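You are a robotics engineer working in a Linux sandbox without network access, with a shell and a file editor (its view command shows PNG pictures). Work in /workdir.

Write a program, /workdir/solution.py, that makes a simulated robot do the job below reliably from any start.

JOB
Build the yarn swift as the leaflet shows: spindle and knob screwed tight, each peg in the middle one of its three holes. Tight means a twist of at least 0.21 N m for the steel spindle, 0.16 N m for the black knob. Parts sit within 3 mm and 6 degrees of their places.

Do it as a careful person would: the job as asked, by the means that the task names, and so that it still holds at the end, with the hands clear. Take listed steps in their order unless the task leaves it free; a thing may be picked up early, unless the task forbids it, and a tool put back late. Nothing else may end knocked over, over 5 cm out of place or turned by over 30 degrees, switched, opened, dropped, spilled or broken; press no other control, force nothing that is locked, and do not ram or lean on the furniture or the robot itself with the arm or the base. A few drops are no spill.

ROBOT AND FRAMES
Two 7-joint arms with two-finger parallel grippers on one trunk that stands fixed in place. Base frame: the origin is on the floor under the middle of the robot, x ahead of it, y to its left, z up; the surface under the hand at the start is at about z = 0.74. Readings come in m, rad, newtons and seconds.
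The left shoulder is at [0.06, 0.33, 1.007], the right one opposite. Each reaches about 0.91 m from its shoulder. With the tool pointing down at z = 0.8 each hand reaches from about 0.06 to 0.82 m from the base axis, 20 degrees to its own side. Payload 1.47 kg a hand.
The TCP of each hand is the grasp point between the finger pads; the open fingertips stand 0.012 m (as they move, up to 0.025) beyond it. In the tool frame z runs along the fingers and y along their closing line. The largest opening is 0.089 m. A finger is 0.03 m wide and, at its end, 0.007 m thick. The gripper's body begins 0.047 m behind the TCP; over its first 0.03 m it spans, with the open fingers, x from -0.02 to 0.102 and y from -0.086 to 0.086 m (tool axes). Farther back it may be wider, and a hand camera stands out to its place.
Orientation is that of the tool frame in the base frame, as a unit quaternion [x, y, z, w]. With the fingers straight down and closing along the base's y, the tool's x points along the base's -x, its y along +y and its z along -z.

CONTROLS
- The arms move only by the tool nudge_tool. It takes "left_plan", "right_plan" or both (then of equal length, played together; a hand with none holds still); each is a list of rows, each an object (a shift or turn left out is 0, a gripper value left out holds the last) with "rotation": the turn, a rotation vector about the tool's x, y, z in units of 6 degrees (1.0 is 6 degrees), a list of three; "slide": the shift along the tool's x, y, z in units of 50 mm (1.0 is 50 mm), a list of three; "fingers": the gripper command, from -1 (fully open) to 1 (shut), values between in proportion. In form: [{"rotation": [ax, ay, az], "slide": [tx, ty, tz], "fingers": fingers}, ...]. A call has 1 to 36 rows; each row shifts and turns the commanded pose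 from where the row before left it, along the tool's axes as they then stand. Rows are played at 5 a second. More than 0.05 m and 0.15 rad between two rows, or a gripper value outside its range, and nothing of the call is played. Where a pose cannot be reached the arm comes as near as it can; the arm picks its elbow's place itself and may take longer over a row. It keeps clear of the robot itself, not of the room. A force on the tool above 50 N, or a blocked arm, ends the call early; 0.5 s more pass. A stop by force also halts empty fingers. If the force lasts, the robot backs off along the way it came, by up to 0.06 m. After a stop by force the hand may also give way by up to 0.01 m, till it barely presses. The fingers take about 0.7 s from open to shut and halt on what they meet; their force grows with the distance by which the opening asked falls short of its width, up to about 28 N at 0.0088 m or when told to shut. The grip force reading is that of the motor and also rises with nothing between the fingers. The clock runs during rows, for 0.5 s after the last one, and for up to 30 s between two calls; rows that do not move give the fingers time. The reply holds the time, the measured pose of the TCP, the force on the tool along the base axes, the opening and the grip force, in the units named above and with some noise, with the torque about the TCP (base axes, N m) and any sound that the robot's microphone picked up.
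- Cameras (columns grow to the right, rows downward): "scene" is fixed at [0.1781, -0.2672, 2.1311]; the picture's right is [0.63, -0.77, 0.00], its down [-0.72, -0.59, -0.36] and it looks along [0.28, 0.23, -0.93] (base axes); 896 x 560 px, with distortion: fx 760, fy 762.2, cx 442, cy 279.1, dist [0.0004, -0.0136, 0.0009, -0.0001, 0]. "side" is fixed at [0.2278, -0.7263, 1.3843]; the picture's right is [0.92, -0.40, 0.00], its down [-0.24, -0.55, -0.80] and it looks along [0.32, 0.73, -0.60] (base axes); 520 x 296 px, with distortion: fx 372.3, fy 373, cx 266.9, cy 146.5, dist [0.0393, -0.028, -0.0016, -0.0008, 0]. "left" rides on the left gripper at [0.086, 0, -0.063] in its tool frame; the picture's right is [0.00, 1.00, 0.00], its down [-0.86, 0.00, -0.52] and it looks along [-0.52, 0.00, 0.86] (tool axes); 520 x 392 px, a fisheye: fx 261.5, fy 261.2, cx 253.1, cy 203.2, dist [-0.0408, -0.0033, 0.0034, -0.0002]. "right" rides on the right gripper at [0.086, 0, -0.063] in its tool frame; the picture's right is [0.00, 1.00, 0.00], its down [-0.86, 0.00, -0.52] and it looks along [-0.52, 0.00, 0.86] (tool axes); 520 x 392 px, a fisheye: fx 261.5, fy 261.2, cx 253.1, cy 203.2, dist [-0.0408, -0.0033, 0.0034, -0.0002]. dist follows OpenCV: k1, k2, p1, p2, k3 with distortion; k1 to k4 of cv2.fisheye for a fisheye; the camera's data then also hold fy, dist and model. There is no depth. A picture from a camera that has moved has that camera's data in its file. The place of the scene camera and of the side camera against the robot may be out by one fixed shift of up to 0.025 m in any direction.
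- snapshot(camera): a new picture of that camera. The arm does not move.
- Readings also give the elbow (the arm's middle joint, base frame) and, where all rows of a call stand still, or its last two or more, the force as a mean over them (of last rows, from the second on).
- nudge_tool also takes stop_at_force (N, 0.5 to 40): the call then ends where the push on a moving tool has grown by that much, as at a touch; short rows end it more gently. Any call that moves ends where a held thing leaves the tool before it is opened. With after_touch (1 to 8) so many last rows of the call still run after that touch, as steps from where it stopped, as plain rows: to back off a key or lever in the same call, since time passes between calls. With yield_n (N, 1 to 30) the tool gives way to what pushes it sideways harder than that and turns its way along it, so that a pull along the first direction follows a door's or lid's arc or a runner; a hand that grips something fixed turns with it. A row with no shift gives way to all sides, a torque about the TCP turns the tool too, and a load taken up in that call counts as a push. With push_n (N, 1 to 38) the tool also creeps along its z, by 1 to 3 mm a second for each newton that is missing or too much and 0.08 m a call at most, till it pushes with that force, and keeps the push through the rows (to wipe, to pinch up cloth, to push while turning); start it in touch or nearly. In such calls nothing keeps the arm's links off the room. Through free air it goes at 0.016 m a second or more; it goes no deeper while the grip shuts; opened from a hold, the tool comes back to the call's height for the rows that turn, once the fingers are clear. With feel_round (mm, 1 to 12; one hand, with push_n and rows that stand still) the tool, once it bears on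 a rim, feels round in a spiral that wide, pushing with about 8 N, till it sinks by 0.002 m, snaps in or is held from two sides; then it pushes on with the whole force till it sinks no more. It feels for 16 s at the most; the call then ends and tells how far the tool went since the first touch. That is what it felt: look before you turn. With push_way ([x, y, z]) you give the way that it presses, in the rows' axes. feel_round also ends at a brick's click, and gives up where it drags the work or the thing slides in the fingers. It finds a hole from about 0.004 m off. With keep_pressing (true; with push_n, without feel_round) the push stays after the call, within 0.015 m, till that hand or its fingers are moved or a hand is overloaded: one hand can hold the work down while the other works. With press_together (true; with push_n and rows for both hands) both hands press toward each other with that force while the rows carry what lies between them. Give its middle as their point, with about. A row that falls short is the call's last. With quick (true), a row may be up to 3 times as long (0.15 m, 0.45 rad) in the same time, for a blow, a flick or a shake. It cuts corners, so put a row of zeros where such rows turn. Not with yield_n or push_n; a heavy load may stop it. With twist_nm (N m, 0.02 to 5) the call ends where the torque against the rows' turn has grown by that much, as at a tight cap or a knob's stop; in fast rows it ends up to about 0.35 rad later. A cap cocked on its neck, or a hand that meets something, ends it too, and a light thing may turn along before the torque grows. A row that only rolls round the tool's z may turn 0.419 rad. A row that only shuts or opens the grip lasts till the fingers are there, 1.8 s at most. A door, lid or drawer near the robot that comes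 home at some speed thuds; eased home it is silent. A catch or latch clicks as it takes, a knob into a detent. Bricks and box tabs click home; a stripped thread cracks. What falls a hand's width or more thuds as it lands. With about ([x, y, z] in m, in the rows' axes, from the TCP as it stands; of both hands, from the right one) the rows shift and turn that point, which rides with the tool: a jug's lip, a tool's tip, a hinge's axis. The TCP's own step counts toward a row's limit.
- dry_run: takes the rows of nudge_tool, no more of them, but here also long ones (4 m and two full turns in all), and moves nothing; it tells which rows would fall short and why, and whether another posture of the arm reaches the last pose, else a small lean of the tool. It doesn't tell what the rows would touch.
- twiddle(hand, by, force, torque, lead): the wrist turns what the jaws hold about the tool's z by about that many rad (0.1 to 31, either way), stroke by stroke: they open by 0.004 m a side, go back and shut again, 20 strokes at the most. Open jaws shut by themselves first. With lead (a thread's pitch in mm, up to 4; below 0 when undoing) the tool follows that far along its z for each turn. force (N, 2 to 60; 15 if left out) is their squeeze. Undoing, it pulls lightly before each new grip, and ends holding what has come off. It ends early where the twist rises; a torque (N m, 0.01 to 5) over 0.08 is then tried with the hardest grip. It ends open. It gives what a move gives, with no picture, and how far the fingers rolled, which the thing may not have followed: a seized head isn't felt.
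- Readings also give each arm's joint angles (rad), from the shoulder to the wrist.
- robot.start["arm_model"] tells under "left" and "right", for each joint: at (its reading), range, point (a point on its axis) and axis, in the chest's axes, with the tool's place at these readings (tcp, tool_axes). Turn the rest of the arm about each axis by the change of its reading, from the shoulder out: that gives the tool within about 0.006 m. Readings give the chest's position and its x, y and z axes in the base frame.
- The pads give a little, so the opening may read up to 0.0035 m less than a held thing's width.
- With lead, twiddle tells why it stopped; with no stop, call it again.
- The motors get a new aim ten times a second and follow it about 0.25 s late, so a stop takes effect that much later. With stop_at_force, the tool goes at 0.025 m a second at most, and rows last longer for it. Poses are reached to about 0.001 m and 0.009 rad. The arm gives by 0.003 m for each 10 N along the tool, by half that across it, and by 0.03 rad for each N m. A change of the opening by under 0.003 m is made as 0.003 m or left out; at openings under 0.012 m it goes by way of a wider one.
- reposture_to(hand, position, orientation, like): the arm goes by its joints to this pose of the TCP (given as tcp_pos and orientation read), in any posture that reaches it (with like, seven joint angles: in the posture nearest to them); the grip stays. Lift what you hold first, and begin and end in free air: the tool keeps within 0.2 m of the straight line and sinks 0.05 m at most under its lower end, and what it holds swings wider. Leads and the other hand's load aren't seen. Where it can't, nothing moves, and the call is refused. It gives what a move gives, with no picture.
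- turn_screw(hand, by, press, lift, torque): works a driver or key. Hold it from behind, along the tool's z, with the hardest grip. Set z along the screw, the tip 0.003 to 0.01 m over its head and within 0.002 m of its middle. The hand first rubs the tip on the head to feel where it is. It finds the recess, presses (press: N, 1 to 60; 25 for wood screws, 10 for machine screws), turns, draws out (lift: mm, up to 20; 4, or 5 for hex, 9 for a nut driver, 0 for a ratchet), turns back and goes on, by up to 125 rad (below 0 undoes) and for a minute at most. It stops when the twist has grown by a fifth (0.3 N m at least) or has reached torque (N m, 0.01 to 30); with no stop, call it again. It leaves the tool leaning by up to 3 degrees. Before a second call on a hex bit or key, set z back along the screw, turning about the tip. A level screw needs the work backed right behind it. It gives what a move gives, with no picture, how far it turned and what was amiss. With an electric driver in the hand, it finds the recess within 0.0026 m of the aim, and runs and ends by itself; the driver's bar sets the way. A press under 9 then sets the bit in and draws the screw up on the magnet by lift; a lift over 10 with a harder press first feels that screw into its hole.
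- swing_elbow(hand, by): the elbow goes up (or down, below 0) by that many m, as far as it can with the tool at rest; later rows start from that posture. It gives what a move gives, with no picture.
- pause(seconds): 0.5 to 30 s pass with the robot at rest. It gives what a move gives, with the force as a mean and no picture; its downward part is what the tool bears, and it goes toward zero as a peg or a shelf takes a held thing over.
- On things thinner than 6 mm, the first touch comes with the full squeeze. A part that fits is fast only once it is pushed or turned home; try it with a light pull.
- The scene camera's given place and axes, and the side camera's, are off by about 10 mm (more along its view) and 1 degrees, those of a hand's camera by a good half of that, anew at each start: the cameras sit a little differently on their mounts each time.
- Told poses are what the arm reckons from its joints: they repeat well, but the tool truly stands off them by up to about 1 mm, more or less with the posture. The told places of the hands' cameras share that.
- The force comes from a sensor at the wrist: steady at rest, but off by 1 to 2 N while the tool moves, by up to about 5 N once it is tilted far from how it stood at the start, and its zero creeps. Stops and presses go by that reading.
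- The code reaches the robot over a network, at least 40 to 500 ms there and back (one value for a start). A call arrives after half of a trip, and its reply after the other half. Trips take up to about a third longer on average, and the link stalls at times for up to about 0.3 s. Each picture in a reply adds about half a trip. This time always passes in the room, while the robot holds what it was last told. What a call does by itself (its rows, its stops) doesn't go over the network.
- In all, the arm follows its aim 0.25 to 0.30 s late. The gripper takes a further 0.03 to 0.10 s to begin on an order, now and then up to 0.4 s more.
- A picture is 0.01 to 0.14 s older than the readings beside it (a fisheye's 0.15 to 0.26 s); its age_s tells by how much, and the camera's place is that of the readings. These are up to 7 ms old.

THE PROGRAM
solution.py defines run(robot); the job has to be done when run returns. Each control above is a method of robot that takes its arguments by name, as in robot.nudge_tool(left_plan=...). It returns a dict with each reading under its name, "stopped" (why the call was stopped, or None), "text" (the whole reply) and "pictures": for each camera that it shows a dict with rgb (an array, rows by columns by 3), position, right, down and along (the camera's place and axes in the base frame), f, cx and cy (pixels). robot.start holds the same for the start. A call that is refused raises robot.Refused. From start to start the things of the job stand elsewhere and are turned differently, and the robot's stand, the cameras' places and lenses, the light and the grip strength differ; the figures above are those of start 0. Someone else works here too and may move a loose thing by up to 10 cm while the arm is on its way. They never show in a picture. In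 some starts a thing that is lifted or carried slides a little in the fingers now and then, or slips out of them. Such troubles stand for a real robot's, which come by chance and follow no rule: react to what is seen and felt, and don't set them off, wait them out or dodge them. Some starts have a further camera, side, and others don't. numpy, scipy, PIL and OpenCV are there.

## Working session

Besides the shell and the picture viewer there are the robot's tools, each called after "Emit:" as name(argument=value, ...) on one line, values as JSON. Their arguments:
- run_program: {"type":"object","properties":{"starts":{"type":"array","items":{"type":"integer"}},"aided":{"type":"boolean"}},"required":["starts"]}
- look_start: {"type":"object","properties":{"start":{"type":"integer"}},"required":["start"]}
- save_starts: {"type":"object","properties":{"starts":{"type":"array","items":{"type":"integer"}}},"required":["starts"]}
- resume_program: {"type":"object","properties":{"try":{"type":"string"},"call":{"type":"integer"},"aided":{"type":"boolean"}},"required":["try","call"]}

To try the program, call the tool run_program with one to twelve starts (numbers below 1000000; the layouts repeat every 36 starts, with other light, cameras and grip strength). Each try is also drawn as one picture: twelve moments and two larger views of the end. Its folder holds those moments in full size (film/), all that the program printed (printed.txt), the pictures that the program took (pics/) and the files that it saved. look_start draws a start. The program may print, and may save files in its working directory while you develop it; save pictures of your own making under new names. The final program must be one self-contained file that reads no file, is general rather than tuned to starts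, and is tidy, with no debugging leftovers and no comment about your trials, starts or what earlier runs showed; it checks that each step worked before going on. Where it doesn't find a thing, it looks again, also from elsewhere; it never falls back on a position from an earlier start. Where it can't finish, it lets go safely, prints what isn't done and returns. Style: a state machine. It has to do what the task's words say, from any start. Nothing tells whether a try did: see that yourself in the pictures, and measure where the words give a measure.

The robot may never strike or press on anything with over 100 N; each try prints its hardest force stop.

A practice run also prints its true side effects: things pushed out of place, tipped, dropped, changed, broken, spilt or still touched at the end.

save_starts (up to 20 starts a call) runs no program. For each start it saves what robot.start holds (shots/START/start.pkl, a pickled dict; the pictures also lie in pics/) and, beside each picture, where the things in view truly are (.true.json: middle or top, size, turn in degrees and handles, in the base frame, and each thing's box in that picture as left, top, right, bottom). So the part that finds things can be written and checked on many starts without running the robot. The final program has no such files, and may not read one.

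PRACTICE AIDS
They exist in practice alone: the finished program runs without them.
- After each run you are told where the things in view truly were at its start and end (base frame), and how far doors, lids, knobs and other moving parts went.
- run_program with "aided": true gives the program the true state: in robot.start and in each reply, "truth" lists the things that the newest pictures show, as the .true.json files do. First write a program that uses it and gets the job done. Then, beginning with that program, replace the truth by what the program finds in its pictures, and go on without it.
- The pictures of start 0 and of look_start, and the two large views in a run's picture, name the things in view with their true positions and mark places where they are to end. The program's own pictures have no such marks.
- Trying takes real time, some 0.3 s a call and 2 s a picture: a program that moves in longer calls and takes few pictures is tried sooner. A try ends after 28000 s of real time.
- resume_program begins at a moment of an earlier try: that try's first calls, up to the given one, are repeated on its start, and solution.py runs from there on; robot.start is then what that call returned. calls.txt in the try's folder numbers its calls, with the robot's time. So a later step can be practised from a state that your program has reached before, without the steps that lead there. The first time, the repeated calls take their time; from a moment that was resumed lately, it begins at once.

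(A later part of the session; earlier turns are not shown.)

```bash
cd /workdir; cat src/e_scene.py
```

```text
# ---------------------------------------------------------------------------------------------
# The job and the table
# ---------------------------------------------------------------------------------------------

@dataclass(frozen=True)
class Step:
    """One part of the leaflet.

    home: the height of its underside when it is fitted; entry: that height where it first meets what
    takes it; drive: how much of the way is screwed or pressed; on: the part that takes it; along: the
    bar from which its angle is taken; torque: the twist at which it is tight.
    """
    name: str
    kind: str
    home: float
    entry: float
    on: str = None
    along: str = "beech foot"
    angle: float = 0.0
    radius: float = 0.0
    drive: float = 0.0
    torque: float = 0.0


STEPS = [
    Step("beech foot", "beech foot", 0.0, 0.0),
    Step("walnut foot", "walnut foot", 0.0, 26 * MM, "beech foot", angle=90 * DEG),
    Step("spindle", "spindle", 5 * MM, 26 * MM, "walnut foot", drive=7 * MM, torque=0.21),
    Step("spacer", "spacer", 42 * MM, 113 * MM, "spindle"),
    Step("lower ring", "ring", 68 * MM, 113 * MM, "spindle"),
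    Step("beech arm", "beech arm", 76 * MM, 113 * MM, "spindle", angle=45 * DEG),
    Step("walnut arm", "walnut arm", 76 * MM, 104 * MM, "spindle", "beech arm", 90 * DEG),
    Step("upper ring", "ring", 94 * MM, 113 * MM, "spindle"),
    Step("knob", "knob", 103 * MM, 113 * MM, "spindle", drive=8 * MM, torque=0.16),
    *(Step(f"peg {k + 1}", "peg", 79 * MM, 94 * MM, BARS[k % 2], BARS[k % 2], k // 2 * np.pi, PEG_RADIUS, 15 * MM)
      for k in range(4)),
]
STEP = {step.name: step for step in STEPS}
FEET_ROOM, ARMS_ROOM = 0.125, 0.19
SEARCH_ORDER = (*BARS, "block", "peg", "leaflet", "spacer", "ring", "knob", "spindle")


class Swift:
    """The swift as far as it is built: its centre, each bar's yaw, and how far each part is from home."""

    def __init__(self, centre, yaw):
        self.centre, self.yaws, self.fitted, self.tight = centre, {"beech foot": yaw}, {}, set()
        self.lost = False

    def pending(self):
        return [step for step in STEPS if step not in self.fitted]

    def seat(self, step):
        yaw = self.yaws.get(step.kind, self.yaws.get(step.along, 0.0) + step.angle)
        return shift(*self.centre) @ turn(z=yaw) @ shift(step.radius, 0, step.home)

    def add(self, step, gap=0.0):
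        if step.kind in BARS:
            self.yaws[step.kind] = bearing(self.seat(step)[:3, 0])
        self.fitted[step] = gap

    def bodies(self):
        return {step.name: part(step.kind, moved(self.seat(step), gap * UP)) for step, gap in self.fitted.items()}

    def spin(self, kinds, angle):
        for kind in set(kinds) & set(self.yaws):
            self.yaws[kind] += angle

    def likeliest_spin(self, kinds, views, covers):
        """The turn of these bars at which the views show most of their wood, leaving out what covers hide."""
        angles, bodies = np.arange(-90, 90, 2) * DEG, self.bodies()
        merit = -np.abs(angles)
        for body, view in itertools.product([bodies[kind] for kind in kinds if kind in bodies], views):
            skin = body.skin()
            top = skin[skin[:, 2] > skin[:, 2].max() - MM][::2]
            points = np.array([apply(turned_about(np.eye(4), self.centre, angle), top) for angle in angles])
            pixels = view.pixels(points)
            wood = sample(view.materials[body.shape.material] * view.open, pixels) * view.shows(pixels)
            for cover in covers:
                wood *= np.isinf(cover.cast(view.eye, unit(points - view.eye).reshape(-1, 3))).reshape(wood.shape)
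            merit += wood.sum(1)
        return angles[merit.argmax()]

    def locate(self, views, others, spun=False):
        """Refits the swift to the views. Gives how well its worst bar matches, or None if it does not."""
        before = self.centre, dict(self.yaws)
        if spun:
            self.spin(ARMS, self.likeliest_spin(ARMS, views, []))
            self.spin(FEET, self.likeliest_spin(FEET, views, [body for body in self.bodies().values() if body.kind in ARMS]))
        bodies = self.bodies()
        feet = [bodies[kind] for kind in FEET if kind in bodies]
        base = fit(feet[0], views, others + list(bodies.values()), LYING, riders=feet[1:]).body
        self.centre = base.place
        self.spin(FEET, wrap(bearing(base.pose[:3, 0]) - self.yaws["beech foot"]))
        matches = []
        for kind in (kind for kind in BARS[::-1] if kind in bodies):
            bodies = self.bodies()
            match = fit(bodies[kind], views, others + list(bodies.values()), (1, 1, 0, 0, 0, 6), reaches=(10, 6, 4, 3, 3))
            if match.shown >= 20:
                self.yaws[kind] = bearing(match.body.pose[:3, 0])
                matches.append(match)
        if matches and all(matches):
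            return min(match.share for match in matches)
        self.centre, self.yaws = before
        return None

    def search(self, views, others):
        """Looks for the swift around its last place; True if it is found."""
        close, before = nearest(views, self.centre, 4), self.centre
        if self.locate(close, others) or self.locate(close, others, spun=True):
            return True
        top = STEP["beech arm" if STEP["beech arm"] in self.fitted else "beech foot"]
        for guess in candidates(top.kind, np.eye(4), views, others, around(before, 0.32), TABLE + top.home, 4):
            self.centre = guess[:3, 3] - top.home * UP
            if self.locate(nearest(views, self.centre, 4), others, spun=True):
                return True
        self.centre = before
        return False

    def recover(self, views, others):
        """Finds the lost swift again, if need be without the bar that was fitted last."""
        self.lost = not self.search(views, others)
        last = list(self.fitted)[-1]
        if self.lost and last.kind in BARS:
            gap = self.fitted.pop(last)
            if self.fitted and not self.search(views, others):
                self.fitted[last] = gap
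            else:
                self.lost = False


class Scene:
    """All that is known to be on the table."""

    def __init__(self):
        self.loose, self.socketed, self.fixtures = [], {}, {}
        self.clutter = np.zeros((0, 3))
        self.area = np.array([[0.30, -0.33], [0.75, 0.40]])
        self.swift = None

    def around_swift(self):
        return self.loose + list(self.fixtures.values())

    def bodies(self, but=()):
        """Everything but the given loose parts and the fitted parts of the given names."""
        built = self.swift.bodies() if self.swift else {}
        return [body for body in self.around_swift() if body not in but] + [built[name] for name in built if name not in but]

    def move(self, body, new_pose):
        """Gives a thing a new pose; the pegs go with their block."""
        body.pose = new_pose
        for peg, socket in self.socketed.items():
            peg.pose = self.fixtures["block"].pose @ shift(*socket)

    def remove(self, body):
        """Forgets a loose part, or the block with the pegs in it."""
        if body.kind == "block":
            del self.fixtures["block"]
            for peg in list(self.socketed):
                self.remove(peg)
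        else:
            self.loose.remove(body)
            self.socketed.pop(body, None)

    def missing(self, carried):
        """The kinds of thing whose place is not known, one entry for each."""
        wanted = Counter(["block", "leaflet"] + [step.kind for step in (self.swift.pending() if self.swift else STEPS)])
        wanted -= Counter(body.kind for body in self.around_swift() + carried)
        return ["swift"] * bool(self.swift and self.swift.lost) + sorted(wanted.elements(), key=SEARCH_ORDER.index)

    def take_stock(self, views, carried):
        """Brings the scene up to date with the views. Gives the kinds that are still missing."""
        if self.swift and self.swift.lost:
            self.swift.recover(views, self.around_swift())
        for body in [body for body in self.around_swift() if body.kind != "leaflet"]:
            if body in self.around_swift():
                self.verify(body, nearest(views, body.middle, 4, 0.45))
        for kind in self.missing(carried):
            if kind != "swift":
                self.find(kind, views)
        return self.missing(carried)

    def verify(self, body, views):
        """Refits a thing, or forgets it if it is gone."""
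        match = fit(body, views, self.bodies(), STANDING if body in self.socketed else LYING, reaches=(5, 4, 3, 3))
        if match.refuted:
            note("gone", body.kind, match.share, match.shown)  #DEV
            self.remove(body)
        elif match and body not in self.socketed:
            self.move(body, match.body.pose)

    def find(self, kind, views):
        """Searches for one missing thing and adds it to the scene."""
        known, block = self.bodies(), self.fixtures.get("block")
        if kind in ("block", "leaflet"):
            if found := (search_block if kind == "block" else search_leaflet)(views, known):
                self.fixtures[kind] = found
            return
        if kind == "peg" and block:
            sockets = [socket for socket in PEG_SOCKETS if socket not in self.socketed.values()]
            pegs = [part(kind, block.pose @ shift(*socket)) for socket in sockets]
            shares = [fit(peg, nearest(views, peg.middle, 5), known, STANDING, reaches=(4, 3)).share for peg in pegs]
            if max(shares, default=0) > 0.35:
                self.loose.append(pegs[np.argmax(shares)])
                self.socketed[self.loose[-1]] = sockets[np.argmax(shares)]
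                return
        found = (kind == "spindle" and block and search_spindle_at(block, views, known)
                 or search(kind, ATTITUDES[kind][:1], views, known)
                 or self.search_seats(kind, views, known)
                 or search(kind, ATTITUDES[kind][1:], views, known))
        note("find", kind, found and found.middle * 1000, found and np.degrees(lean(found.pose)))  #DEV
        if found:
            self.loose.append(found)

    def search_seats(self, kind, views, known):
        """A part that has come to rest at, or over, its seat in the swift, or None."""
        steps = [step for step in self.swift.pending()[:4] if step.kind == kind] if self.swift else []
        guesses = [part(kind, moved(self.swift.seat(step), height * UP))
                   for step in steps for height in {0.0, step.drive, step.entry - step.home}]
        return best_of([fit(guess, nearest(views, guess.middle, 4), known, (1, 1, 2, 2, 2, 3)) for guess in guesses], self.loose)

    def distance(self, body, place):
        """How near the part comes to the upright line through a place."""
        return norm((body.skin() - place)[:, :2]).min()

    def part_for(self, step):
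        """The loose part to use for a step: one that lies out of its socket, else the nearest."""
        return min((body for body in self.loose if body.kind == step.kind),
                   key=lambda body: (body in self.socketed, self.distance(body, self.swift.centre)))

    def seated(self, step):
        """A part that is taken for loose but lies at the step's seat, or None."""
        seat = part(step.kind, self.swift.seat(step))
        return next((body for body in self.loose if body.kind == step.kind and seat.distance(body.skin()).max() < 3 * MM), None)

    def in_the_way(self, swift, step):
        """The loose parts that must be moved before this step."""
        if STEPS.index(step) > STEPS.index(STEP["beech arm"]):
            return []
        room = ARMS_ROOM if step.kind == "beech arm" else FEET_ROOM
        seat = part("beech foot", swift.seat(STEPS[0]))
        return [body for body in self.loose if body.kind not in (step.kind, "peg") and
                (overlap(seat, body) > -0.03 if body.kind == "walnut foot" else self.distance(body, swift.centre) < room)]

    def lay_out(self, views):
        """Notes what else stands on the table and how far the parts are spread, and chooses the site."""
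        self.clutter = search_clutter(views, self.bodies())
        points = np.vstack([self.area] + [body.skin()[:, :2] for body in self.loose])
        self.area = np.array([points.min(0), points.max(0)])
        self.swift = self.choose_site()
        note("site", self.swift.centre, np.degrees(self.swift.yaws["beech foot"]))  #DEV

    def choose_site(self):
        """The swift at a place that both hands reach well and that takes the least clearing."""
        foot = next(body for body in self.loose if body.kind == "beech foot")
        grid = np.mgrid[0.42:0.621:0.01, -0.16:0.161:0.01, TABLE:TABLE + 0.5].reshape(3, -1).T
        places = np.vstack([grid, foot.place])

        def distances(points):
            return cKDTree(points[:, :2]).query(places[:, :2])[0]

        costs = norm((places[:, :2] - [0.52, -0.02]) / [0.10, 0.13]) ** 2 + np.r_[np.ones(len(grid)), 0]
        costs[-1] += 100 * ((places[-1] < grid.min(0)) | (places[-1] > grid.max(0)))[:2].any()
        for body in self.fixtures.values():
            costs += 100 * np.maximum((0.15 if body.kind == "block" else 0.24) - distances(body.skin()), 0)
        rings = []
        for body in self.loose:
            away = distances(body.skin())
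            if body.kind == "peg":
                costs += 100 * np.maximum(0.20 - away, 0) + 10 * np.maximum(0.23 - away, 0)
            elif body.kind == "ring":
                rings.append(away)
            elif not body.kind.endswith("foot"):
                room = ARMS_ROOM if body.kind in ("walnut arm", "knob") else FEET_ROOM
                costs += (away < room + 0.004) * (1.5 if body.kind in BARS else 1.0)
            elif body is not foot:
                costs[:-1] += 1.2 * (away[:-1] < 0.07)
        costs += (np.sort(rings, 0) < np.array([[FEET_ROOM], [ARMS_ROOM]]) + 0.004).sum(0)
        if costs.argmin() == len(grid):
            return Swift(foot.place.copy(), bearing(foot.pose[:3, 0]))
        sites = [Swift(places[costs.argmin()], yaw * DEG) for yaw in (70, 160, 55, 145, 85, 175, 40, 130, 100, 10, 25, 115)]
        return min(sites, key=lambda swift: len(self.in_the_way(swift, STEPS[0])))
```

```bash
cd /workdir; cat src/f_skills.py
```

```text
# ---------------------------------------------------------------------------------------------
# Skills
# ---------------------------------------------------------------------------------------------

# Camera places, headings and tilts for the left hand; the right hand's are their mirror images.
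SURVEY = (((0.68, 0.30, 1.11), 180, -22), ((0.55, 0.14, 1.07), -90, -15),
          ((0.55, 0.06, 1.07), 90, -15), ((0.50, 0.22, 1.05), 25, -10))
PARK = np.array([0.38, 0.44, 1.03])
TOUCH = 3.0
PECKS = np.array([(0, 0), (1, 0), (-1, 0), (0, 1), (0, -1), (2, 0), (-2, 0), (1, 1), (-1, -1), (1, -1), (-1, 1)]) * 1.2 * MM
PALM = 47 * MM
STROKE_END = 150 * DEG
SNUG, TORQUE_MARGIN = 0.13, 0.05
ROTOR = ("beech arm", "walnut arm", "peg 1", "peg 2", "peg 3", "peg 4")


@dataclass
class Load:
    """A part in a hand. The body's pose is in the tool frame."""
    body: Body
    grip: Grip


class Hands:
    """Moves, looks, grips and releases, and keeps the scene up to date."""

    def __init__(self, robot):
        self.rig, self.scene = Rig(robot), Scene()
        self.loads, self.parked = {}, set()
        self.openings = dict.fromkeys(HANDS, WIDEST)

    def carried(self):
        return {hand: load.body.at(self.rig.pose(hand) @ load.body.pose) for hand, load in self.loads.items()}

    def planner(self, hand=None, targets=(), extra=()):
        """A planner for one hand, which minds the other, or for either. targets: loose parts or step names."""
        bodies = self.scene.bodies(but=targets) + list(extra)
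        if hand and OTHER[hand] not in self.parked:
            bodies += [self.rig.gripper(OTHER[hand])] + [body for owner, body in self.carried().items() if owner != hand]
        built = self.scene.swift.bodies() if self.scene.swift else {}
        return Planner(self.rig.arms, np.vstack([self.scene.clutter] + [body.skin() for body in bodies]),
                       [built.get(target, target) for target in targets if target in built or isinstance(target, Body)])

    def outline_points(self, hand, opening=0.0):
        points = gripper(max(self.rig.opening(hand), opening)).skin
        return np.vstack([points, self.loads[hand].body.skin()]) if hand in self.loads else points

    def travel(self, hand, goal, opening=None, rest=0):
        """Goes over everything to the goal, and sets the fingers on the way."""
        rig, start = self.rig, self.rig.pose(hand)
        low = hand in self.loads and not self.scene.missing(list(self.carried().values()))
        floor = TABLE + (0.04 if low else 0.12) * (norm((goal - start)[:2, 3]) > 0.06)
        rows = rig.rows(hand, self.planner(hand).route(hand, start, goal, self.outline_points(hand, opening or 0.0), floor))
        if opening is not None:
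            rows.insert(len(rows) // 2, {**STILL, **fingers_row(opening)})
            self.openings[hand] = opening
        self.parked.discard(hand)
        rig.play(hand, rows + [STILL] * rest)
        if not rig.is_at(hand, goal, 6 * MM, 3 * DEG):
            note("travel fell short", hand, (goal - rig.pose(hand))[:3, 3] * 1000, rig.readings[f"{hand}_joint angles"])  #DEV
            rig.move(hand, moved(rig.pose(hand), max(PARK[2] - rig.pose(hand)[2, 3], 0) * UP))
            rig.reposture(hand, moved(goal, max(PARK[2] - goal[2, 3], 0) * UP))
            rig.move(hand, goal, rest=3)
            if not rig.is_at(hand, goal, 6 * MM, 3 * DEG):
                raise Mishap(f"the {hand} hand did not get to its goal")

    def parking(self, hand):
        return self.rig.arms[hand].upright(PARK * [1, SIDE[hand], 1])

    def park(self, hand):
        if hand not in self.parked:
            self.travel(hand, self.parking(hand))
            self.parked.add(hand)

    def survey(self):
        """Views of the whole table from both hands, which start and end empty and parked."""
        rig, views = self.rig, []
        for hand in HANDS:
            rig.set_fingers(hand, WIDEST)
            self.parked.discard(hand)
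            for place, heading, tilt in SURVEY:
                tool = pointing_down(SIDE[hand] * heading * DEG, tilt * DEG)
                rig.reposture(hand, moved(tool, np.array(place) * [1, SIDE[hand], 1] - apply(tool, rig.mounts[hand][:3, 3])))
                rig.call("pause", seconds=0.5)
                views.append(rig.look(hand))
            rig.reposture(hand, self.parking(hand))
            self.parked.add(hand)
        return views

    def look_at(self, place, count):
        """Yields views of a place from different sides. A hand with a load looks past it, so as not to carry it far."""
        headings, hands = [], list(self.loads) or HANDS
        for _ in range(count):
            opening = None if self.loads else WIDEST
            hand, tool = self.planner().viewpoint(place, hands, self.outline_points(hands[0], opening or 0.0), headings)
            self.park(OTHER[hand])
            self.travel(hand, tool, opening, rest=3)
            headings.append(attitude_of(tool)[0])
            yield self.rig.look(hand, self.carried().values())

    def sight_part(self, body, view):
        """Refits a loose part, or the block that it stands in, and gives the part's pose."""
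        scene = self.scene
        seen = scene.fixtures["block"] if body in scene.socketed else body
        match = fit(seen, [view], scene.bodies(), LYING, reaches=(5, 4, 3, 3) if seen.kind == "spindle" else (8, 5, 3, 3))
        truth_note(self.rig, match.body)  #DEV
        note("sight", seen.kind, (match.body.place - seen.place) * 1000, match.share, match.count)  #DEV
        if not match:
            scene.remove(seen)
            raise Mishap(f"the {seen.kind} is not where it was")
        scene.move(seen, match.body.pose)
        return body.pose

    def sight_swift(self, views, spun=False):
        swift = self.scene.swift
        before = swift.centre  #DEV
        share = swift.locate(views, self.scene.around_swift() + list(self.carried().values()), spun)
        note("swift", (swift.centre - before) * 1000, share, np.degrees(list(swift.yaws.values())))  #DEV
        if share is None:
            swift.lost = True
            raise Mishap("the swift is not where it was")

    def sight_load(self, hand, view):
        """Refits the part in the hand, which may have slid or tipped between the fingers."""
        load, tool = self.loads[hand], view.tool
        held, others = load.body.at(tool @ load.body.pose), self.scene.bodies()
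        axes = pointing_down(attitude_of(tool)[0])[:3, :3]
        match = fit(held, [view], others, (0.8, 0.2, 0.1, 0.2, 0.4, 0.2), axes, (5, 4, 3, 3))
        if not match or norm(match.body.middle - held.middle) > 1.6 * MM:
            guesses = [held.at(moved(tool @ turn(y=tip * DEG), -drop * MM * UP) @ load.body.pose)
                       for drop in (0, 4, 8, 13, 18) for tip in ((0, -6, 6, -14, 14) if held.shape.radius > 0.03 else (0,))]
            slid = max((fit(guess, [view], others, (0.3, 0.2, 4, 0.2, 3, 0.2), axes, (6, 4, 3, 3)) for guess in guesses),
                       key=lambda slid: slid.share * slid.count ** 0.25 - 0.5 * norm(rotation_between(held.pose, slid.body.pose)))
            note("slid?", match.share, match.count, (match.body.middle - held.middle) @ axes * 1000, slid.share, slid.count)  #DEV
            match = slid if slid.share > match.share - 0.03 else match
        truth_note(self.rig, match.body)  #DEV
        note("load", (match.body.middle - held.middle) @ axes * 1000, np.degrees(rotation_between(held.pose, match.body.pose)), match.share, match.count)  #DEV
        if match:
            load.body = load.body.at(inverse(tool) @ match.body.pose)
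        elif match.shown > 20:
            raise Mishap(f"the {held.kind} is askew in the fingers")

    def shut(self, hand, width):
        self.rig.set_fingers(hand, 0.0)
        note("grip", self.rig.opening(hand) * 1000, self.rig.readings[f"{hand}_grip_force"], self.rig.force(hand))  #DEV
        if not -4.5 * MM < self.rig.opening(hand) - width < 2.5 * MM:
            raise Mishap("the fingers did not close on the part")

    def reach(self, stance, part_pose, sight):
        """Looks from above and goes down around a part. sight(view) gives the part's pose; so does this."""
        rig, hand, tool = self.rig, stance.hand, stance.tool(part_pose)
        hover = max(HOVER, self.planner(hand).bare.rise(apply(tool, gripper(stance.opening).skin)) + 0.016)
        self.travel(hand, moved(tool, hover * UP), stance.opening, rest=3)
        part_pose = sight(rig.look(hand))
        tool = stance.tool(part_pose)
        above = moved(tool, hover * UP)
        if rig.play(hand, rig.rows(hand, [above] + straight(above, tool, 5 * MM)) + [STILL] * 2, stop_at_force=4):
            raise Mishap("the hand touched something on its way down")
        if not rig.is_at(hand, tool, 0.8 * MM, 1 * DEG):
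            rig.move(hand, tool, rest=2)
        return part_pose

    def release(self, hand, opening=None, way=0.06 * UP):
        """Opens, unless told otherwise as wide as the hand came, and draws back."""
        rig = self.rig
        self.loads.pop(hand, None)
        path = straight(rig.pose(hand), moved(rig.pose(hand), way), 0.015)
        rig.play(hand, [fingers_row(opening or self.openings[hand])] + rig.rows(hand, path) + [STILL] * 3)

    def back_off(self, hand):
        """Rises clear of the work. Only a part that comes along freely stays in the hand."""
        rig = self.rig
        if hand in self.loads and rig.opening(hand) > self.loads[hand].grip.width - 4.5 * MM:
            rise = self.planner(hand).bare.rise(apply(rig.pose(hand), self.outline_points(hand)), 2)
            if not rig.move(hand, moved(rig.pose(hand), max(rise + 0.01, 0.0) * UP), 4 * MM, stop_at_force=6):
                return
        self.release(hand)

    def take_up(self, stance, body, part_pose):
        """Notes a part as held; the fingers have centred it."""
        x, _, z = (inverse(self.rig.pose(stance.hand)) @ stance.tool(part_pose))[:3, 3]
        self.loads[stance.hand] = Load(body.at(shift(x, 0, z) @ inverse(stance.grip.tool)), stance.grip)

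    def pick(self, body, stance):
        hand = stance.hand
        self.park(OTHER[hand])
        part_pose = self.reach(stance, body.pose, lambda view: self.sight_part(body, view))
        self.scene.remove(body)
        self.shut(hand, stance.grip.width)
        self.take_up(stance, body, part_pose)
        self.rig.move(hand, moved(self.rig.pose(hand), 0.03 * UP), 0.008)

    def hand_over(self, transfer):
        rig, giver, receiver = self.rig, transfer.take.hand, transfer.receiver
        self.travel(giver, transfer.meeting @ inverse(self.loads[giver].body.pose))
        self.travel(receiver.hand, receiver.tool(transfer.meeting) @ shift(z=-STANDOFF), receiver.opening, rest=3)
        held, views = self.carried()[giver], [rig.look(hand) for hand in HANDS]
        match = fit(held, views, self.scene.bodies(), (2, 1, 2, 1, 4, 1), rig.pose(giver)[:3, :3])
        note("handover", (match.body.place - held.place) * 1000, np.degrees(rotation_between(held.pose, match.body.pose)), match.share, match.count)  #DEV
        held = match.body if match else held
        tool = receiver.tool(held.pose)
        standoff = tool @ shift(z=-STANDOFF)
        path = straight(rig.pose(receiver.hand), standoff, 5 * MM) + straight(standoff, tool, 5 * MM)
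        try:
            if rig.play(receiver.hand, rig.rows(receiver.hand, path) + [STILL] * 2, stop_at_force=4):
                raise Mishap("the hand touched the part that it was to take over")
            rig.move_exactly(receiver.hand, tool)
            self.shut(receiver.hand, receiver.grip.width)
        except Mishap:
            self.release(receiver.hand, way=(standoff - rig.pose(receiver.hand))[:3, 3])
            raise
        self.take_up(receiver, held, held.pose)
        self.release(giver, self.loads[giver].grip.width + 0.016, -STANDOFF * rig.pose(giver)[:3, 2])
        self.park(giver)

    def lower(self, hand, goal, rim=0.0, force=TOUCH):
        """Sinks until the load bears, slowly past a rim so high over the goal. Gives how high it stops."""
        heights = [(self.rig.pose(hand) - goal)[2, 3]]
        while heights[-1] > -(4 + 0.65 * force) * MM:
            near = min(abs(heights[-1] - rim), abs(heights[-1])) < 8 * MM
            heights.append(heights[-1] - (1.5 if near else 5) * MM)
        self.rig.play(hand, self.rig.rows(hand, [moved(goal, height * UP) for height in heights]), stop_at_force=force)
        return (self.rig.pose(hand) - goal)[2, 3]

    def put_down(self, stance, part_pose):
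        """Sets the load on the table; gives it as it lies there."""
        hand, goal = stance.hand, part_pose @ stance.variant
        load = self.loads[hand]
        self.travel(hand, moved(goal @ inverse(load.body.pose), 0.045 * UP), rest=3)
        self.sight_load(hand, self.rig.look(hand))
        tool = goal @ inverse(load.body.pose)
        self.rig.move(hand, moved(tool, 0.04 * UP))
        if self.lower(hand, tool) > 6 * MM:
            raise Mishap(f"the {load.body.kind} met something before the table")
        self.release(hand, stance.opening)
        return load.body.at(part_pose @ stance.variant)

    def aim(self, step, view):
        """The step's seat, by the part that takes it as this view shows it."""
        self.sight_swift([view])
        swift, others = self.scene.swift, self.scene.bodies(but=[step.on]) + list(self.carried().values())
        base = swift.bodies()[step.on]
        match = fit(base, [view], others, (0.8, 0.8, 0, 0, 0, 0.5 if step.on in BARS else 0), reaches=(3, 3, 3))
        truth_note(self.rig, match.body)  #DEV
        note("aim", step.on, (match.body.place - base.place) * 1000, match.share, match.count)  #DEV
        return (match.body.pose @ inverse(base.pose) if match else np.eye(4)) @ swift.seat(step)

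    def line_up(self, hand, step, variant):
        """Brings the load just over what takes it; gives the tool's pose for the part at home."""
        rig, load = self.rig, self.loads[hand]
        aside = shift(y=0.04 if step.kind.endswith("arm") else 0.0)
        lookout = self.scene.swift.seat(step) @ variant @ aside @ inverse(load.body.pose)
        self.travel(hand, moved(lookout, (step.entry - step.home + 0.025) * UP), rest=3)
        view = rig.look(hand)
        self.sight_load(hand, view)
        home = self.aim(step, view) @ variant @ inverse(load.body.pose)
        entry = moved(home, (step.entry - step.home) * UP)
        rig.move(hand, moved(entry, 0.018 * UP))
        rig.move_exactly(hand, moved(entry, 5 * MM * UP))
        return home

    def let_in(self, hand, goal, rim, slack=3.5 * MM, force=TOUCH):
        """Lowers the load to within slack of the goal; where it meets a rim, it tries again a little aside."""
        rig = self.rig
        for aside in PECKS:
            gap = self.lower(hand, moved(goal, goal[:3, :2] @ aside * [1, 1, 0]), rim, force)
            note("gap", gap * 1000, rig.force(hand))  #DEV
            if gap < -4 * MM:
                raise Mishap("it meets nothing at its place")
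            if gap < slack:
                return
            rim = gap
            rig.move(hand, moved(rig.pose(hand), 4 * MM * UP))
        raise Mishap("it does not go home")

    def upright_grip(self, hand):
        """The tool's pose for holding the load, where it is now, as it was first gripped."""
        return self.carried()[hand].pose @ self.loads[hand].grip.tool

    def press(self, hand, seat):
        """Takes a peg that stands in its hole by the neck and pushes it home with the palm. Gives the gap that is left."""
        rig, tool = self.rig, self.upright_grip(hand)
        peg = self.loads.pop(hand).body.at(seat)
        home = moved(tool, (apply(peg.pose, peg.shape.corners)[:, 2].max() - PALM - tool[2, 3]) * UP)
        rig.play(hand, [fingers_row(0.024)] + rig.rows(hand, straight(rig.pose(hand), tool, 5 * MM)))
        gap = self.lower(hand, home, 0.008)
        note("touch", gap * 1000, rig.force(hand))  #DEV
        rig.set_fingers(hand, 0.0)
        for force in (13, 22, 35):
            self.lower(hand, home, force=force)
            note("press", force, (rig.pose(hand) - home)[:3, 3] * 1000, rig.force(hand), rig.force(OTHER[hand]))  #DEV
            gap = self.lower(hand, home)
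            note("touch", gap * 1000, rig.force(hand))  #DEV
            if gap < 1.0 * MM:
                break
        return gap

    def screw_in(self, hand, step):
        """Runs the load down its thread, stroke by stroke, until it bears."""
        rig, arm, width = self.rig, self.rig.arms[hand], self.loads[hand].grip.width
        start, centre = self.upright_grip(hand), self.carried()[hand].place
        needed, turned = step.drive / PITCH * 2 * np.pi + 1.0, arm.twist(start) + STROKE_END
        seated = self.turn_about(hand, centre, -turned, ROW_TURN, push_n=3, twist_nm=SNUG)
        for stroke in itertools.count():
            note("stroke", turned, (rig.pose(hand) - start)[:3, 3] * 1000, rig.force(hand), rig.readings[f"{hand}_moment"][2], seated)  #DEV
            if stroke == 1 and not rig.move(hand, moved(rig.pose(hand), 4 * MM * UP), 0.7 * MM, stop_at_force=1.8):
                raise Mishap("its thread has not caught")
            if stroke >= 1 and (seated or turned > needed - 0.5):
                return
            regrip = arm.upright(start[:3, 3] - turned / needed * step.drive * UP, arm.twist(rig.pose(hand)))
            rig.play(hand, [fingers_row(width + 0.012)] + rig.rows(hand, straight(rig.pose(hand), regrip, 5 * MM))
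                     + rig.roll_rows(arm.twist(regrip) - STROKE_END) + [STILL, fingers_row(0.0)])
            self.loads[hand].body.pose = inverse(self.loads[hand].grip.tool)
            angle = min(arm.twist(rig.pose(hand)) + STROKE_END, needed - turned)
            seated = rig.play(hand, rig.roll_rows(angle), push_n=3, twist_nm=SNUG)
            turned += angle

    def reach_swift(self, stance, name):
        """Goes down around a fitted part."""
        def sight(view):
            self.sight_swift([view])
            return self.scene.swift.bodies()[name].pose

        self.reach(stance, self.scene.swift.bodies()[name].pose, sight)

    def hold_swift(self, stance, name):
        self.reach_swift(stance, name)
        self.shut(stance.hand, stance.grip.width)

    def tighten(self, stance, step):
        """Turns a screw on by one stroke, in small steps once it bears. Gives the most torque that it held."""
        rig, hand = self.rig, stance.hand
        self.reach_swift(stance, step.name)
        centre, held = self.scene.swift.centre, 0.0
        start = rig.pose(hand)  #DEV
        zero = rig.torque(hand, centre)
        self.shut(hand, stance.grip.width)
        if self.turn_about(hand, centre, -0.7, 0.04, twist_nm=SNUG) or rig.torque(hand, centre) - zero > SNUG:
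            for _ in range(10):
                self.turn_about(hand, centre, -0.03, ROW_TURN)
                now = rig.torque(hand, centre) - zero
                note("torque", now, zero, np.degrees(norm(rotation_between(start, rig.pose(hand)))), rig.readings[f"{OTHER[hand]}_moment"][2])  #DEV
                held = max(held, now)
                if held > step.torque + TORQUE_MARGIN:
                    break
        self.release(hand)
        return held

    def turn_about(self, hand, centre, angle, step, **options):
        """Turns the tool about the upright line through centre, at the height of the TCP."""
        tool, count = self.rig.pose(hand), int(abs(angle) / step) + 1
        about = apply(inverse(tool), np.r_[centre[:2], tool[2, 3]])
        rows = [{"rotation": (UP @ tool[:3, :3] * angle / count / (6 * DEG)).tolist()}] * count
        return self.rig.play(hand, rows, about=about.tolist(), **options)
```

```bash
cd /workdir; cat src/g_machine.py; cat dev/devtail.py; cat dev/build.py
```

```text
# ---------------------------------------------------------------------------------------------
# The state machine
# ---------------------------------------------------------------------------------------------

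class State(Enum):
    SURVEY = auto()
    NEXT_STEP = auto()
    CLEAR_WAY = auto()
    TURN_ARMS = auto()
    FETCH = auto()
    HAND_OVER = auto()
    MOUNT = auto()
    CHECK = auto()
    TIGHTEN = auto()
    INSPECT = auto()
    RECOVER = auto()
    SEARCH = auto()
    SET_DOWN = auto()
    GIVE_UP = auto()
    DONE = auto()


PEG_STATION = 115 * DEG
MOST_MISHAPS = 6


class Builder(Hands):
    """Each state is the method of its name, which gives the next state."""

    def __init__(self, robot):
        super().__init__(robot)
        self.step = STEPS[0]
        self.transfer = None
        self.turning = 0.0
        self.mishaps = Counter()
        self.interrupted = State.SURVEY
        self.trouble_spot = None

    def run(self, state=State.SURVEY):
        while state is not State.DONE:
            mark(self, state)  #DEV
            try:
                state = getattr(self, f"on_{state.name.lower()}")()
            except Mishap as mishap:
                print(f"{self.step.name}: {mishap}")
                note("MISHAP", mishap)  #DEV
                self.mishaps[self.step] += 1
                if state not in (State.RECOVER, State.SEARCH):
                    self.interrupted = state
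                state = State.RECOVER if self.mishaps[self.step] <= MOST_MISHAPS else State.GIVE_UP

    def on_survey(self):
        rig, self.scene = self.rig, Scene()
        for hand in HANDS:
            rig.reposture(hand, self.parking(hand))
        views, bars = self.survey(), []
        for kind in BARS:
            bars += [part(kind, guess) for guess in candidates(kind, np.eye(4), views, bars, WHOLE_TABLE, TABLE, 1)]
        rig.mounts = calibrate(views, bars, rig.mounts)
        self.scene.loose = [body for body in bars if judge(body, views, bars)]
        if not self.find_all(views):
            return State.GIVE_UP
        self.scene.lay_out(views)
        return State.NEXT_STEP

    def further_views(self):
        """Yields more and more views: of the likely places, of the whole table, then of its parts from close by."""
        scene = self.scene
        if self.trouble_spot is not None:
            yield list(self.look_at(self.trouble_spot, 2))
        if self.loads:
            self.on_set_down()
        if "block" in scene.fixtures and {"peg", "spindle"} & set(scene.missing([])):
            yield list(self.look_at(scene.fixtures["block"].middle + 0.04 * UP, 2))
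        self.park_both()
        yield self.survey()
        for x, y in itertools.product((0.62, 0.4), (-0.25, 0.0, 0.25)):
            yield list(self.look_at(np.array([x, y, TABLE + 0.04]), 2))

    def find_all(self, views):
        """Takes stock, and looks from elsewhere as long as something is missing. True if nothing is."""
        for more in itertools.chain([[]], self.further_views()):
            views += more
            missing = self.scene.take_stock(views, list(self.carried().values()))
            note("missing", missing)  #DEV
            if not missing:
                return True
        print("Not found: " + ", ".join(missing))
        return False

    def peg_hand(self):
        return "left" if self.scene.fixtures["block"].place[1] > self.scene.swift.centre[1] else "right"

    def peg_turn(self, step):
        """How far the arms must turn, clockwise where it is far, to bring a peg's hole to its station."""
        swift = self.scene.swift
        angle = SIDE[self.peg_hand()] * PEG_STATION - bearing(swift.seat(step)[:3, 3] - swift.centre)
        return wrap(angle + 135 * DEG) - 135 * DEG

    def arms_offset(self):
        """How far the arms must turn to stand to the feet as in the leaflet."""
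        yaws = self.scene.swift.yaws
        return wrap(yaws["beech foot"] + STEP["beech arm"].angle - yaws["beech arm"] + 60 * DEG, np.pi) - 60 * DEG

    def on_next_step(self):
        scene, swift = self.scene, self.scene.swift
        for step in swift.fitted:
            if step.torque and step not in swift.tight:
                self.step = step
                self.turning = wrap(self.arms_offset(), np.pi / 2) if step.kind == "knob" else 0.0
                return State.TURN_ARMS if abs(self.turning) > 6 * DEG else State.TIGHTEN
        pending = swift.pending()
        if not pending:
            self.turning = self.arms_offset()
            return State.TURN_ARMS if abs(self.turning) > 3 * DEG else State.INSPECT
        for step in pending if pending[0].kind == "peg" else pending[:1]:
            if body := scene.seated(step):
                scene.remove(body)
                swift.add(step)
                return State.NEXT_STEP
        self.step = pending[0]
        if self.step.kind == "peg":
            self.step = max(pending, key=self.peg_turn)
            self.turning = self.peg_turn(self.step)
            if abs(self.turning) > 20 * DEG:
                return State.TURN_ARMS
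        return State.CLEAR_WAY if scene.in_the_way(swift, self.step) else State.FETCH

    def free_spots(self, planner, body, for_both):
        """Yields poses on free spots for each of the part's attitudes, the usual one first."""
        room = FEET_ROOM if body.kind in ("spacer", "spindle", "beech arm", "walnut foot") else ARMS_ROOM
        for attitude in ATTITUDES[body.kind]:
            yield planner.free_spots(body, attitude, self.scene.area, self.scene.swift.centre, room + 0.012, for_both)

    def plan_aside(self, body, for_both=False):
        """A transfer that lays the part on a free spot, as near as can be to its usual attitude."""
        planner = self.planner(targets=[body])
        transfers = (planner.carry(body, GRIPS[body.kind], np.eye(4), spots) for spots in self.free_spots(planner, body, for_both))
        return next(filter(None, transfers), None)

    def lay_aside(self, body, transfer):
        self.pick(body, transfer.take)
        self.scene.loose.append(self.put_down(transfer.give, np.eye(4)))

    def on_clear_way(self):
        for body in sorted(self.scene.in_the_way(self.scene.swift, self.step), key=lambda body: body.shape.radius):
            if transfer := self.plan_aside(body):
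                note("aside", body.kind, transfer.take.hand, transfer.cost, transfer.give.variant[:2, 3])  #DEV
                self.lay_aside(body, transfer)
                return State.NEXT_STEP
        raise Mishap("the parts in the way cannot be moved")

    def mounting(self):
        """The pose at which the step's part is let go or begins to turn, and what the hand must be able to do there."""
        step = self.step
        options = {"rise": step.entry - step.home + 0.03}
        if step.torque:
            options["sequel"] = lambda tool: [tool @ turn(z=angle) for angle in np.arange(0.5, 4.1, 0.5)]
        return moved(self.scene.swift.seat(step), step.drive * UP * bool(step.torque)), options

    def plan_fetch(self, body):
        planner, (seat, options) = self.planner(targets=[body]), self.mounting()
        grips = [grip for grip in GRIPS[body.kind] if grip.mounts]
        hands = [self.peg_hand()] if body.kind == "peg" else HANDS
        return (planner.carry(body, grips, seat, symmetries(body.kind), hands, **options)
                or planner.hand_over(body, grips, seat, symmetries(body.kind), hands, **options))

    def on_fetch(self):
        body = self.scene.part_for(self.step)
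        self.transfer = transfer = self.plan_fetch(body)
        if transfer is None:
            if transfer := self.plan_aside(body, for_both=True):
                note("regrasp", body.kind, transfer.take.hand, transfer.cost, transfer.give.variant[:2, 3])  #DEV
                self.lay_aside(body, transfer)
                return State.NEXT_STEP
            raise Mishap(f"there is no way to grip the {body.kind}")
        note("plan", transfer.take.hand, transfer.give.hand, transfer.take.cost, transfer.take.grip.cost, transfer.give.cost, transfer.take.opening * 1000)  #DEV
        self.pick(body, transfer.take)
        return State.HAND_OVER if transfer.receiver else State.MOUNT

    def on_hand_over(self):
        self.hand_over(self.transfer)
        return State.MOUNT

    def on_mount(self):
        step, swift, hand = self.step, self.scene.swift, self.transfer.give.hand
        seat, options = self.mounting()
        give = self.planner(hand).stance(hand, self.loads[hand].grip, seat, symmetries(step.kind), False, **options)
        if give is None:
            raise Mishap("the hand cannot take it to its place")
        if step is STEPS[0]:
            self.put_down(give, seat)
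            swift.add(step)
        elif step.kind == "peg":
            self.hold_arm(OTHER[hand])
            self.let_in(hand, self.line_up(hand, step, give.variant), step.drive, step.drive - 2.5 * MM, 8)
            swift.add(step, step.drive)
            swift.add(step, self.press(hand, swift.seat(step)))
            self.release(hand, 0.04, 0.09 * UP)
            self.release(OTHER[hand])
        else:
            home = self.line_up(hand, step, give.variant)
            self.let_in(hand, moved(home, step.drive * UP), step.entry - step.home - step.drive)
            if step.torque:
                self.screw_in(hand, step)
            swift.add(step)
            self.release(hand, give.opening)
        return State.CHECK

    def hold_arm(self, hand):
        """Grips the far end of the arm that takes the peg, so that it cannot tip."""
        swift, step = self.scene.swift, self.step
        arm = swift.bodies()[step.on].pose
        stance = self.planner(hand, ROTOR).hold([hand], ARM_HOLDS, arm, [turn(z=step.angle + np.pi)])
        if stance is None:
            raise Mishap("there is no way to hold the arm")
        self.hold_swift(stance, step.on)

    def on_check(self):
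        view = self.rig.look(self.transfer.give.hand)
        self.sight_swift([view], spun=bool(self.step.torque))
        self.confirm(self.step, [view])
        return State.NEXT_STEP

    def confirm(self, step, views):
        """Makes sure that a fitted part is at its place."""
        swift = self.scene.swift
        body = swift.bodies()[step.name]
        match = fit(body, views, self.scene.bodies(but=[step.name]), (0.7, 0.7, 3, 0, 0, 0), reaches=(5, 4, 3, 3))
        truth_note(self.rig, body)  #DEV
        note("check", step.name, (match.body.place - body.place) * 1000, match.share, match.count, match.shown)  #DEV
        if match.refuted:
            del swift.fitted[step]
            raise Mishap(f"the {step.name} is not at its place")

    def plan_tightening(self):
        """A stance that holds a foot, the foot's name, and a stance of the other hand that turns the screw."""
        step, swift, plans = self.step, self.scene.swift, []
        bodies, grips = swift.bodies(), COLLAR_HOLDS if step.kind == "spindle" else GRIPS["knob"][:1]
        for name in FEET:
            planner = self.planner(targets=[name])
            for hand, end in itertools.product(HANDS, symmetries(name)):
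                if holder := planner.hold([hand], FOOT_HOLDS, bodies[name].pose, [end]):
                    holding = Body("gripper", gripper(holder.opening), holder.tool(bodies[name].pose))
                    worker = self.planner(targets=[step.name], extra=[holding]).hold(
                        [OTHER[hand]], grips, bodies[step.name].pose, symmetries(step.kind),
                        sequel=lambda tool: arc(tool, swift.centre, -1.0, 0.26))
                    if worker:
                        apart = norm(apply(worker.tool(bodies[step.name].pose), [0, 0, -0.25]) - apply(holding.pose, [0, 0, -0.25]))
                        plans.append((holder.cost + worker.cost + 30 * max(0.3 - apart, 0), holder, name, worker))
        if not plans:
            raise Mishap("there is no way to hold the feet")
        note("tighten plan", min(plan[0] for plan in plans), len(plans))  #DEV
        return min(plans, key=lambda plan: plan[0])[1:]

    def on_tighten(self):
        holder, foot, worker = self.plan_tightening()
        self.park(worker.hand)
        self.hold_swift(holder, foot)
        torques = []
        while len(torques) < 12 and not self.is_tight(torques):
            torques.append(self.tighten(worker, self.step))
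        self.park(worker.hand)
        self.release(holder.hand)
        if not self.is_tight(torques):
            raise Mishap("it does not get tight")
        print(f"{self.step.name}: tightened with {max(torques):.2f} N m")
        self.scene.swift.tight.add(self.step)
        return State.NEXT_STEP

    def is_tight(self, torques):
        """Whether the strokes held the torque with a margin, or held it twice where the fingers slip before that."""
        spare = np.array(torques) - self.step.torque
        return (spare > TORQUE_MARGIN).any() or (spare > 0.01).sum() >= 2

    def on_turn_arms(self):
        swift, planner = self.scene.swift, self.planner(targets=ROTOR)
        bodies = swift.bodies()
        for angle in self.turning * np.array([1, 0.5, 0.25]):
            stances = {name: planner.hold(HANDS, ARM_HOLDS, bodies[name].pose, symmetries(name),
                                          sequel=lambda tool: arc(tool, swift.centre, angle, 0.15)) for name in ARMS}
            if name := min(filter(stances.get, stances), key=lambda name: stances[name].cost, default=None):
                break
        else:
            raise Mishap("there is no way to turn the arms")
        stance = stances[name]
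        note("turn", name, stance.hand, stance.cost, np.degrees(angle))  #DEV
        self.park(OTHER[stance.hand])
        yaw = swift.yaws[name]
        self.hold_swift(stance, name)
        angle += yaw - swift.yaws[name]
        self.turn_about(stance.hand, swift.centre, angle, 0.08)
        note("turned", self.rig.force(stance.hand))  #DEV
        swift.spin(ARMS, angle)
        self.release(stance.hand)
        self.sight_swift([self.rig.look(stance.hand)])
        return State.NEXT_STEP

    def on_inspect(self):
        views = list(self.look_at(self.scene.swift.centre + 0.1 * UP, 2))
        self.sight_swift(views)
        for step in STEPS[-5:]:
            self.confirm(step, views)
        self.park_both()
        self.report()
        return State.DONE

    def park_both(self):
        for hand in sorted(HANDS, key=lambda hand: -self.rig.pose(hand)[2, 3]):
            self.park(hand)

    def free_hands(self):
        """Lifts a load out of the work, then lets go of whatever else is held."""
        for hand in sorted(set(HANDS) - self.parked, key=lambda hand: hand not in self.loads):
            self.back_off(hand)

    def on_recover(self):
        busy = list(self.loads) or set(HANDS) - self.parked or HANDS
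        x, y, _ = np.mean([self.rig.pose(hand)[:3, 3] for hand in busy], 0)
        self.trouble_spot = np.array([x, y, TABLE + 0.04])
        self.free_hands()
        return State.SURVEY if self.interrupted is State.SURVEY else State.SEARCH

    def on_search(self):
        if not self.find_all(list(self.look_at(self.trouble_spot, 2))):
            return State.GIVE_UP
        if not self.loads:
            if not self.scene.swift.fitted:
                self.scene.swift = self.scene.choose_site()
            return State.NEXT_STEP
        again = self.interrupted in (State.HAND_OVER, State.MOUNT) and self.mishaps[self.step] % 3
        return self.interrupted if again else State.SET_DOWN

    def on_set_down(self):
        """Lays the load on a free spot: as it usually lies if the hand can, else as it is held."""
        (hand, load), = self.loads.items()
        body, planner = self.carried()[hand], self.planner(hand)
        grip = Grip(inverse(load.body.pose), load.grip.width, 0.0, False)
        as_held = planner.free_spots(body, pose(body.pose[:3, :3]), self.scene.area, self.scene.swift.centre, ARMS_ROOM, True)
        for spots in itertools.chain(self.free_spots(planner, body, True), [as_held]):
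            if stance := planner.stance(hand, grip, np.eye(4), spots, False):
                self.scene.loose.append(self.put_down(stance, np.eye(4)))
                return State.NEXT_STEP
        raise Mishap(f"there is no room to lay the {body.kind} down")

    def on_give_up(self):
        for action in (self.free_hands, lambda: self.loads and self.on_set_down(), self.park_both):
            try:
                action()
            except Mishap as mishap:
                print(f"while letting go: {mishap}")
        self.report()
        return State.DONE

    def report(self):
        swift = self.scene.swift or Swift(None, 0.0)
        undone = [f"{step.name} not fitted" for step in swift.pending()]
        undone += [f"{step.name} not tight" for step in swift.fitted if step.torque and step not in swift.tight]
        undone += [f"{step.name} not home" for step, gap in swift.fitted.items() if gap > 3 * MM]
        undone += ["the finished swift not found again"] * swift.lost
        print("Not done: " + "; ".join(undone) if undone else "The swift is built.")


def run(robot):
    Builder(robot).run()


# ---- development wrapper (never in the final program) ----
import pickle, time, traceback, base64, zlib
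DEV = {"log": [], "marks": [], "notes": [], "resume": None, "quiet": False, "hook": None}


def _fmt(v):
    if isinstance(v, (float, np.floating)): return "%.2f" % v
    if isinstance(v, np.ndarray): return "[" + " ".join("%.1f" % a if abs(a) >= 1 or a == 0 else "%.2f" % a for a in v.ravel()) + "]"
    return str(v)


def note(*a):
    DEV["notes"].append("   %d " % len(DEV["log"]) + " ".join(map(_fmt, a)))
    if DEV.get("echo"): print(DEV["notes"][-1])


def truth_note(rig, body):
    """how far the estimate is from the truth (aided runs)"""
    if not DEV["log"]: return
    T = [t for t in DEV["log"][-1][2].get("truth", []) if "centre" in t and body.kind in t["name"] and (body.kind != "peg" or "block" not in t["name"])]
    if T:
        t = min(T, key=lambda t: norm(body.middle - t["centre"])); d = (body.middle - t["centre"]) * 1000
        if norm(d) > 1.6: note("  ERR", body.kind, d, "tilt", t["tilt"], np.degrees(lean(body.pose)))


def _freeze(b):
    return pickle.dumps(_plain({k: v for k, v in vars(b).items() if k != "rig"} | {"mounts": b.rig.mounts}, {}))


def _plain(o, memo):
    if isinstance(o, Shape): return ("@shape", next(k for k, s in SHAPES.items() if s is o))
    if isinstance(o, Step): return ("@step", o.name)
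    if isinstance(o, Enum): return ("@state", o.name)
    if isinstance(o, Counter): return ("@counter", [(_plain(k, memo), v) for k, v in o.items()])
    if isinstance(o, dict): return ("@dict", [(_plain(k, memo), _plain(v, memo)) for k, v in o.items()])
    if isinstance(o, (list, set, tuple)): return ("@" + type(o).__name__, [_plain(v, memo) for v in o])
    if type(o).__name__ == "View": return None
    if hasattr(o, "__dict__"):
        if id(o) in memo: return ("@ref", memo[id(o)])
        memo[id(o)] = n = len(memo)
        return ("@obj", type(o).__name__, n, _plain(vars(o), memo))
    return o


def _thaw(o, memo):
    if not isinstance(o, tuple): return o
    t = o[0]
    if t == "@shape": return SHAPES[o[1]]
    if t == "@step": return STEP[o[1]]
    if t == "@state": return State[o[1]]
    if t == "@counter": return Counter({_thaw(k, memo): v for k, v in o[1]})
    if t == "@dict": return {_thaw(k, memo): _thaw(v, memo) for k, v in o[1]}
    if t == "@ref": return memo[o[1]]
    if t == "@obj":
        c = globals()[o[1]]
        x = memo[o[2]] = Scene() if c is Scene else object.__new__(c)
        vars(x).update(_thaw(o[3], memo)); return x
    return {"@list": list, "@set": set, "@tuple": tuple}[t](_thaw(v, memo) for v in o[1])


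def mark(b, state):
    DEV["marks"].append((len(DEV["log"]), state.name, _freeze(b)))
    if state is not State.NEXT_STEP:
        DEV["notes"].append("%d t=%.0f %s %s" % (len(DEV["log"]), b.rig.readings.get("time_s", 0), state.name, b.step.name))
        if DEV.get("echo"): print(DEV["notes"][-1])
    if DEV["hook"]: DEV["hook"](b, state)


def restore(robot, blob):
    b = Builder(robot); d = _thaw(pickle.loads(blob), {})
    b.rig.mounts = d.pop("mounts"); vars(b).update(d); return b


class Logger:
    def __init__(s, robot, start): s.robot, s.start, s.Refused = robot, start, robot.Refused
    def __getattr__(s, name):
        def f(**k):
            try: r = getattr(s.robot, name)(**k)
            except s.Refused as e:
                DEV["log"].append((name, k, str(e))); note("REFUSED", name, e); raise
            DEV["log"].append((name, k, r))
            for line in r["text"].split("\n"):
                if any(w in line for w in ("heard", "out of reach", "left the tool", "blocked", "fell short", "kept clear")): note("!!", line[:200])
            return r
        return f


def run(robot):
    t0 = time.time(); start = robot.start
    if DEV["resume"]:
        first, state, blob = pickle.loads(zlib.decompress(base64.b64decode(DEV["resume"])))
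        start = {**first, **{k: v for k, v in start.items() if k != "pictures"}}
    try:
        lg = Logger(robot, start)
        if DEV["resume"]:
            lg.start = {**start, **lg.pause(seconds=0.5), "pictures": first["pictures"]}
            b = restore(lg, blob)
            DEV.get("main", lambda b, s: b.run(s))(b, State[state])
        else: Builder(lg).run()
    except Exception:
        print(traceback.format_exc()[-700:])
    finally:
        print("calls", len(DEV["log"]), "real %.0f" % (time.time() - t0))
        open("notes.txt", "w").write("\n".join(DEV["notes"]) + "\n")
        pickle.dump((start, DEV["log"], DEV["marks"]), open("log.pkl", "wb"))
"""build.py final | dev [extra.py] | resume RUN CALL [extra.py]"""
import sys,glob,re,pickle,zlib,base64
src=''.join(open(f).read() for f in sorted(glob.glob('/workdir/src/[a-z]_*.py')))
mode=sys.argv[1]
if mode=='final': out=''.join(l for l in src.splitlines(True) if not l.rstrip().endswith('#DEV'))
else:
    out=src+open('/workdir/dev/devtail.py').read(); rest=sys.argv[2:]
    if mode=='resume':
        start,log,marks=pickle.load(open(f'/workdir/runs/{rest[0]}/log.pkl','rb'))
        n,state,blob=[m for m in marks if m[0]==int(rest[1])][0]
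        first={k:start[k] for k in ('arm_model','chest axes','chest position')}; first['pictures']={h:{k:v for k,v in start['pictures'][h].items() if k!='rgb'} for h in ('left','right')}
        out+='\nDEV["resume"]=%r\n'%base64.b64encode(zlib.compress(pickle.dumps((first,state,blob)))); rest=rest[2:]; calls=open(f'/workdir/runs/{sys.argv[2]}/calls.txt').read().splitlines(); print('resume at',n,state,'-> call',n+len(calls)-len(log))
    for f in rest: out+='\n'+open(f).read()
open('/workdir/solution.py','w').write(out); compile(out,'solution.py','exec'); print(len(out.splitlines()),'lines')
```

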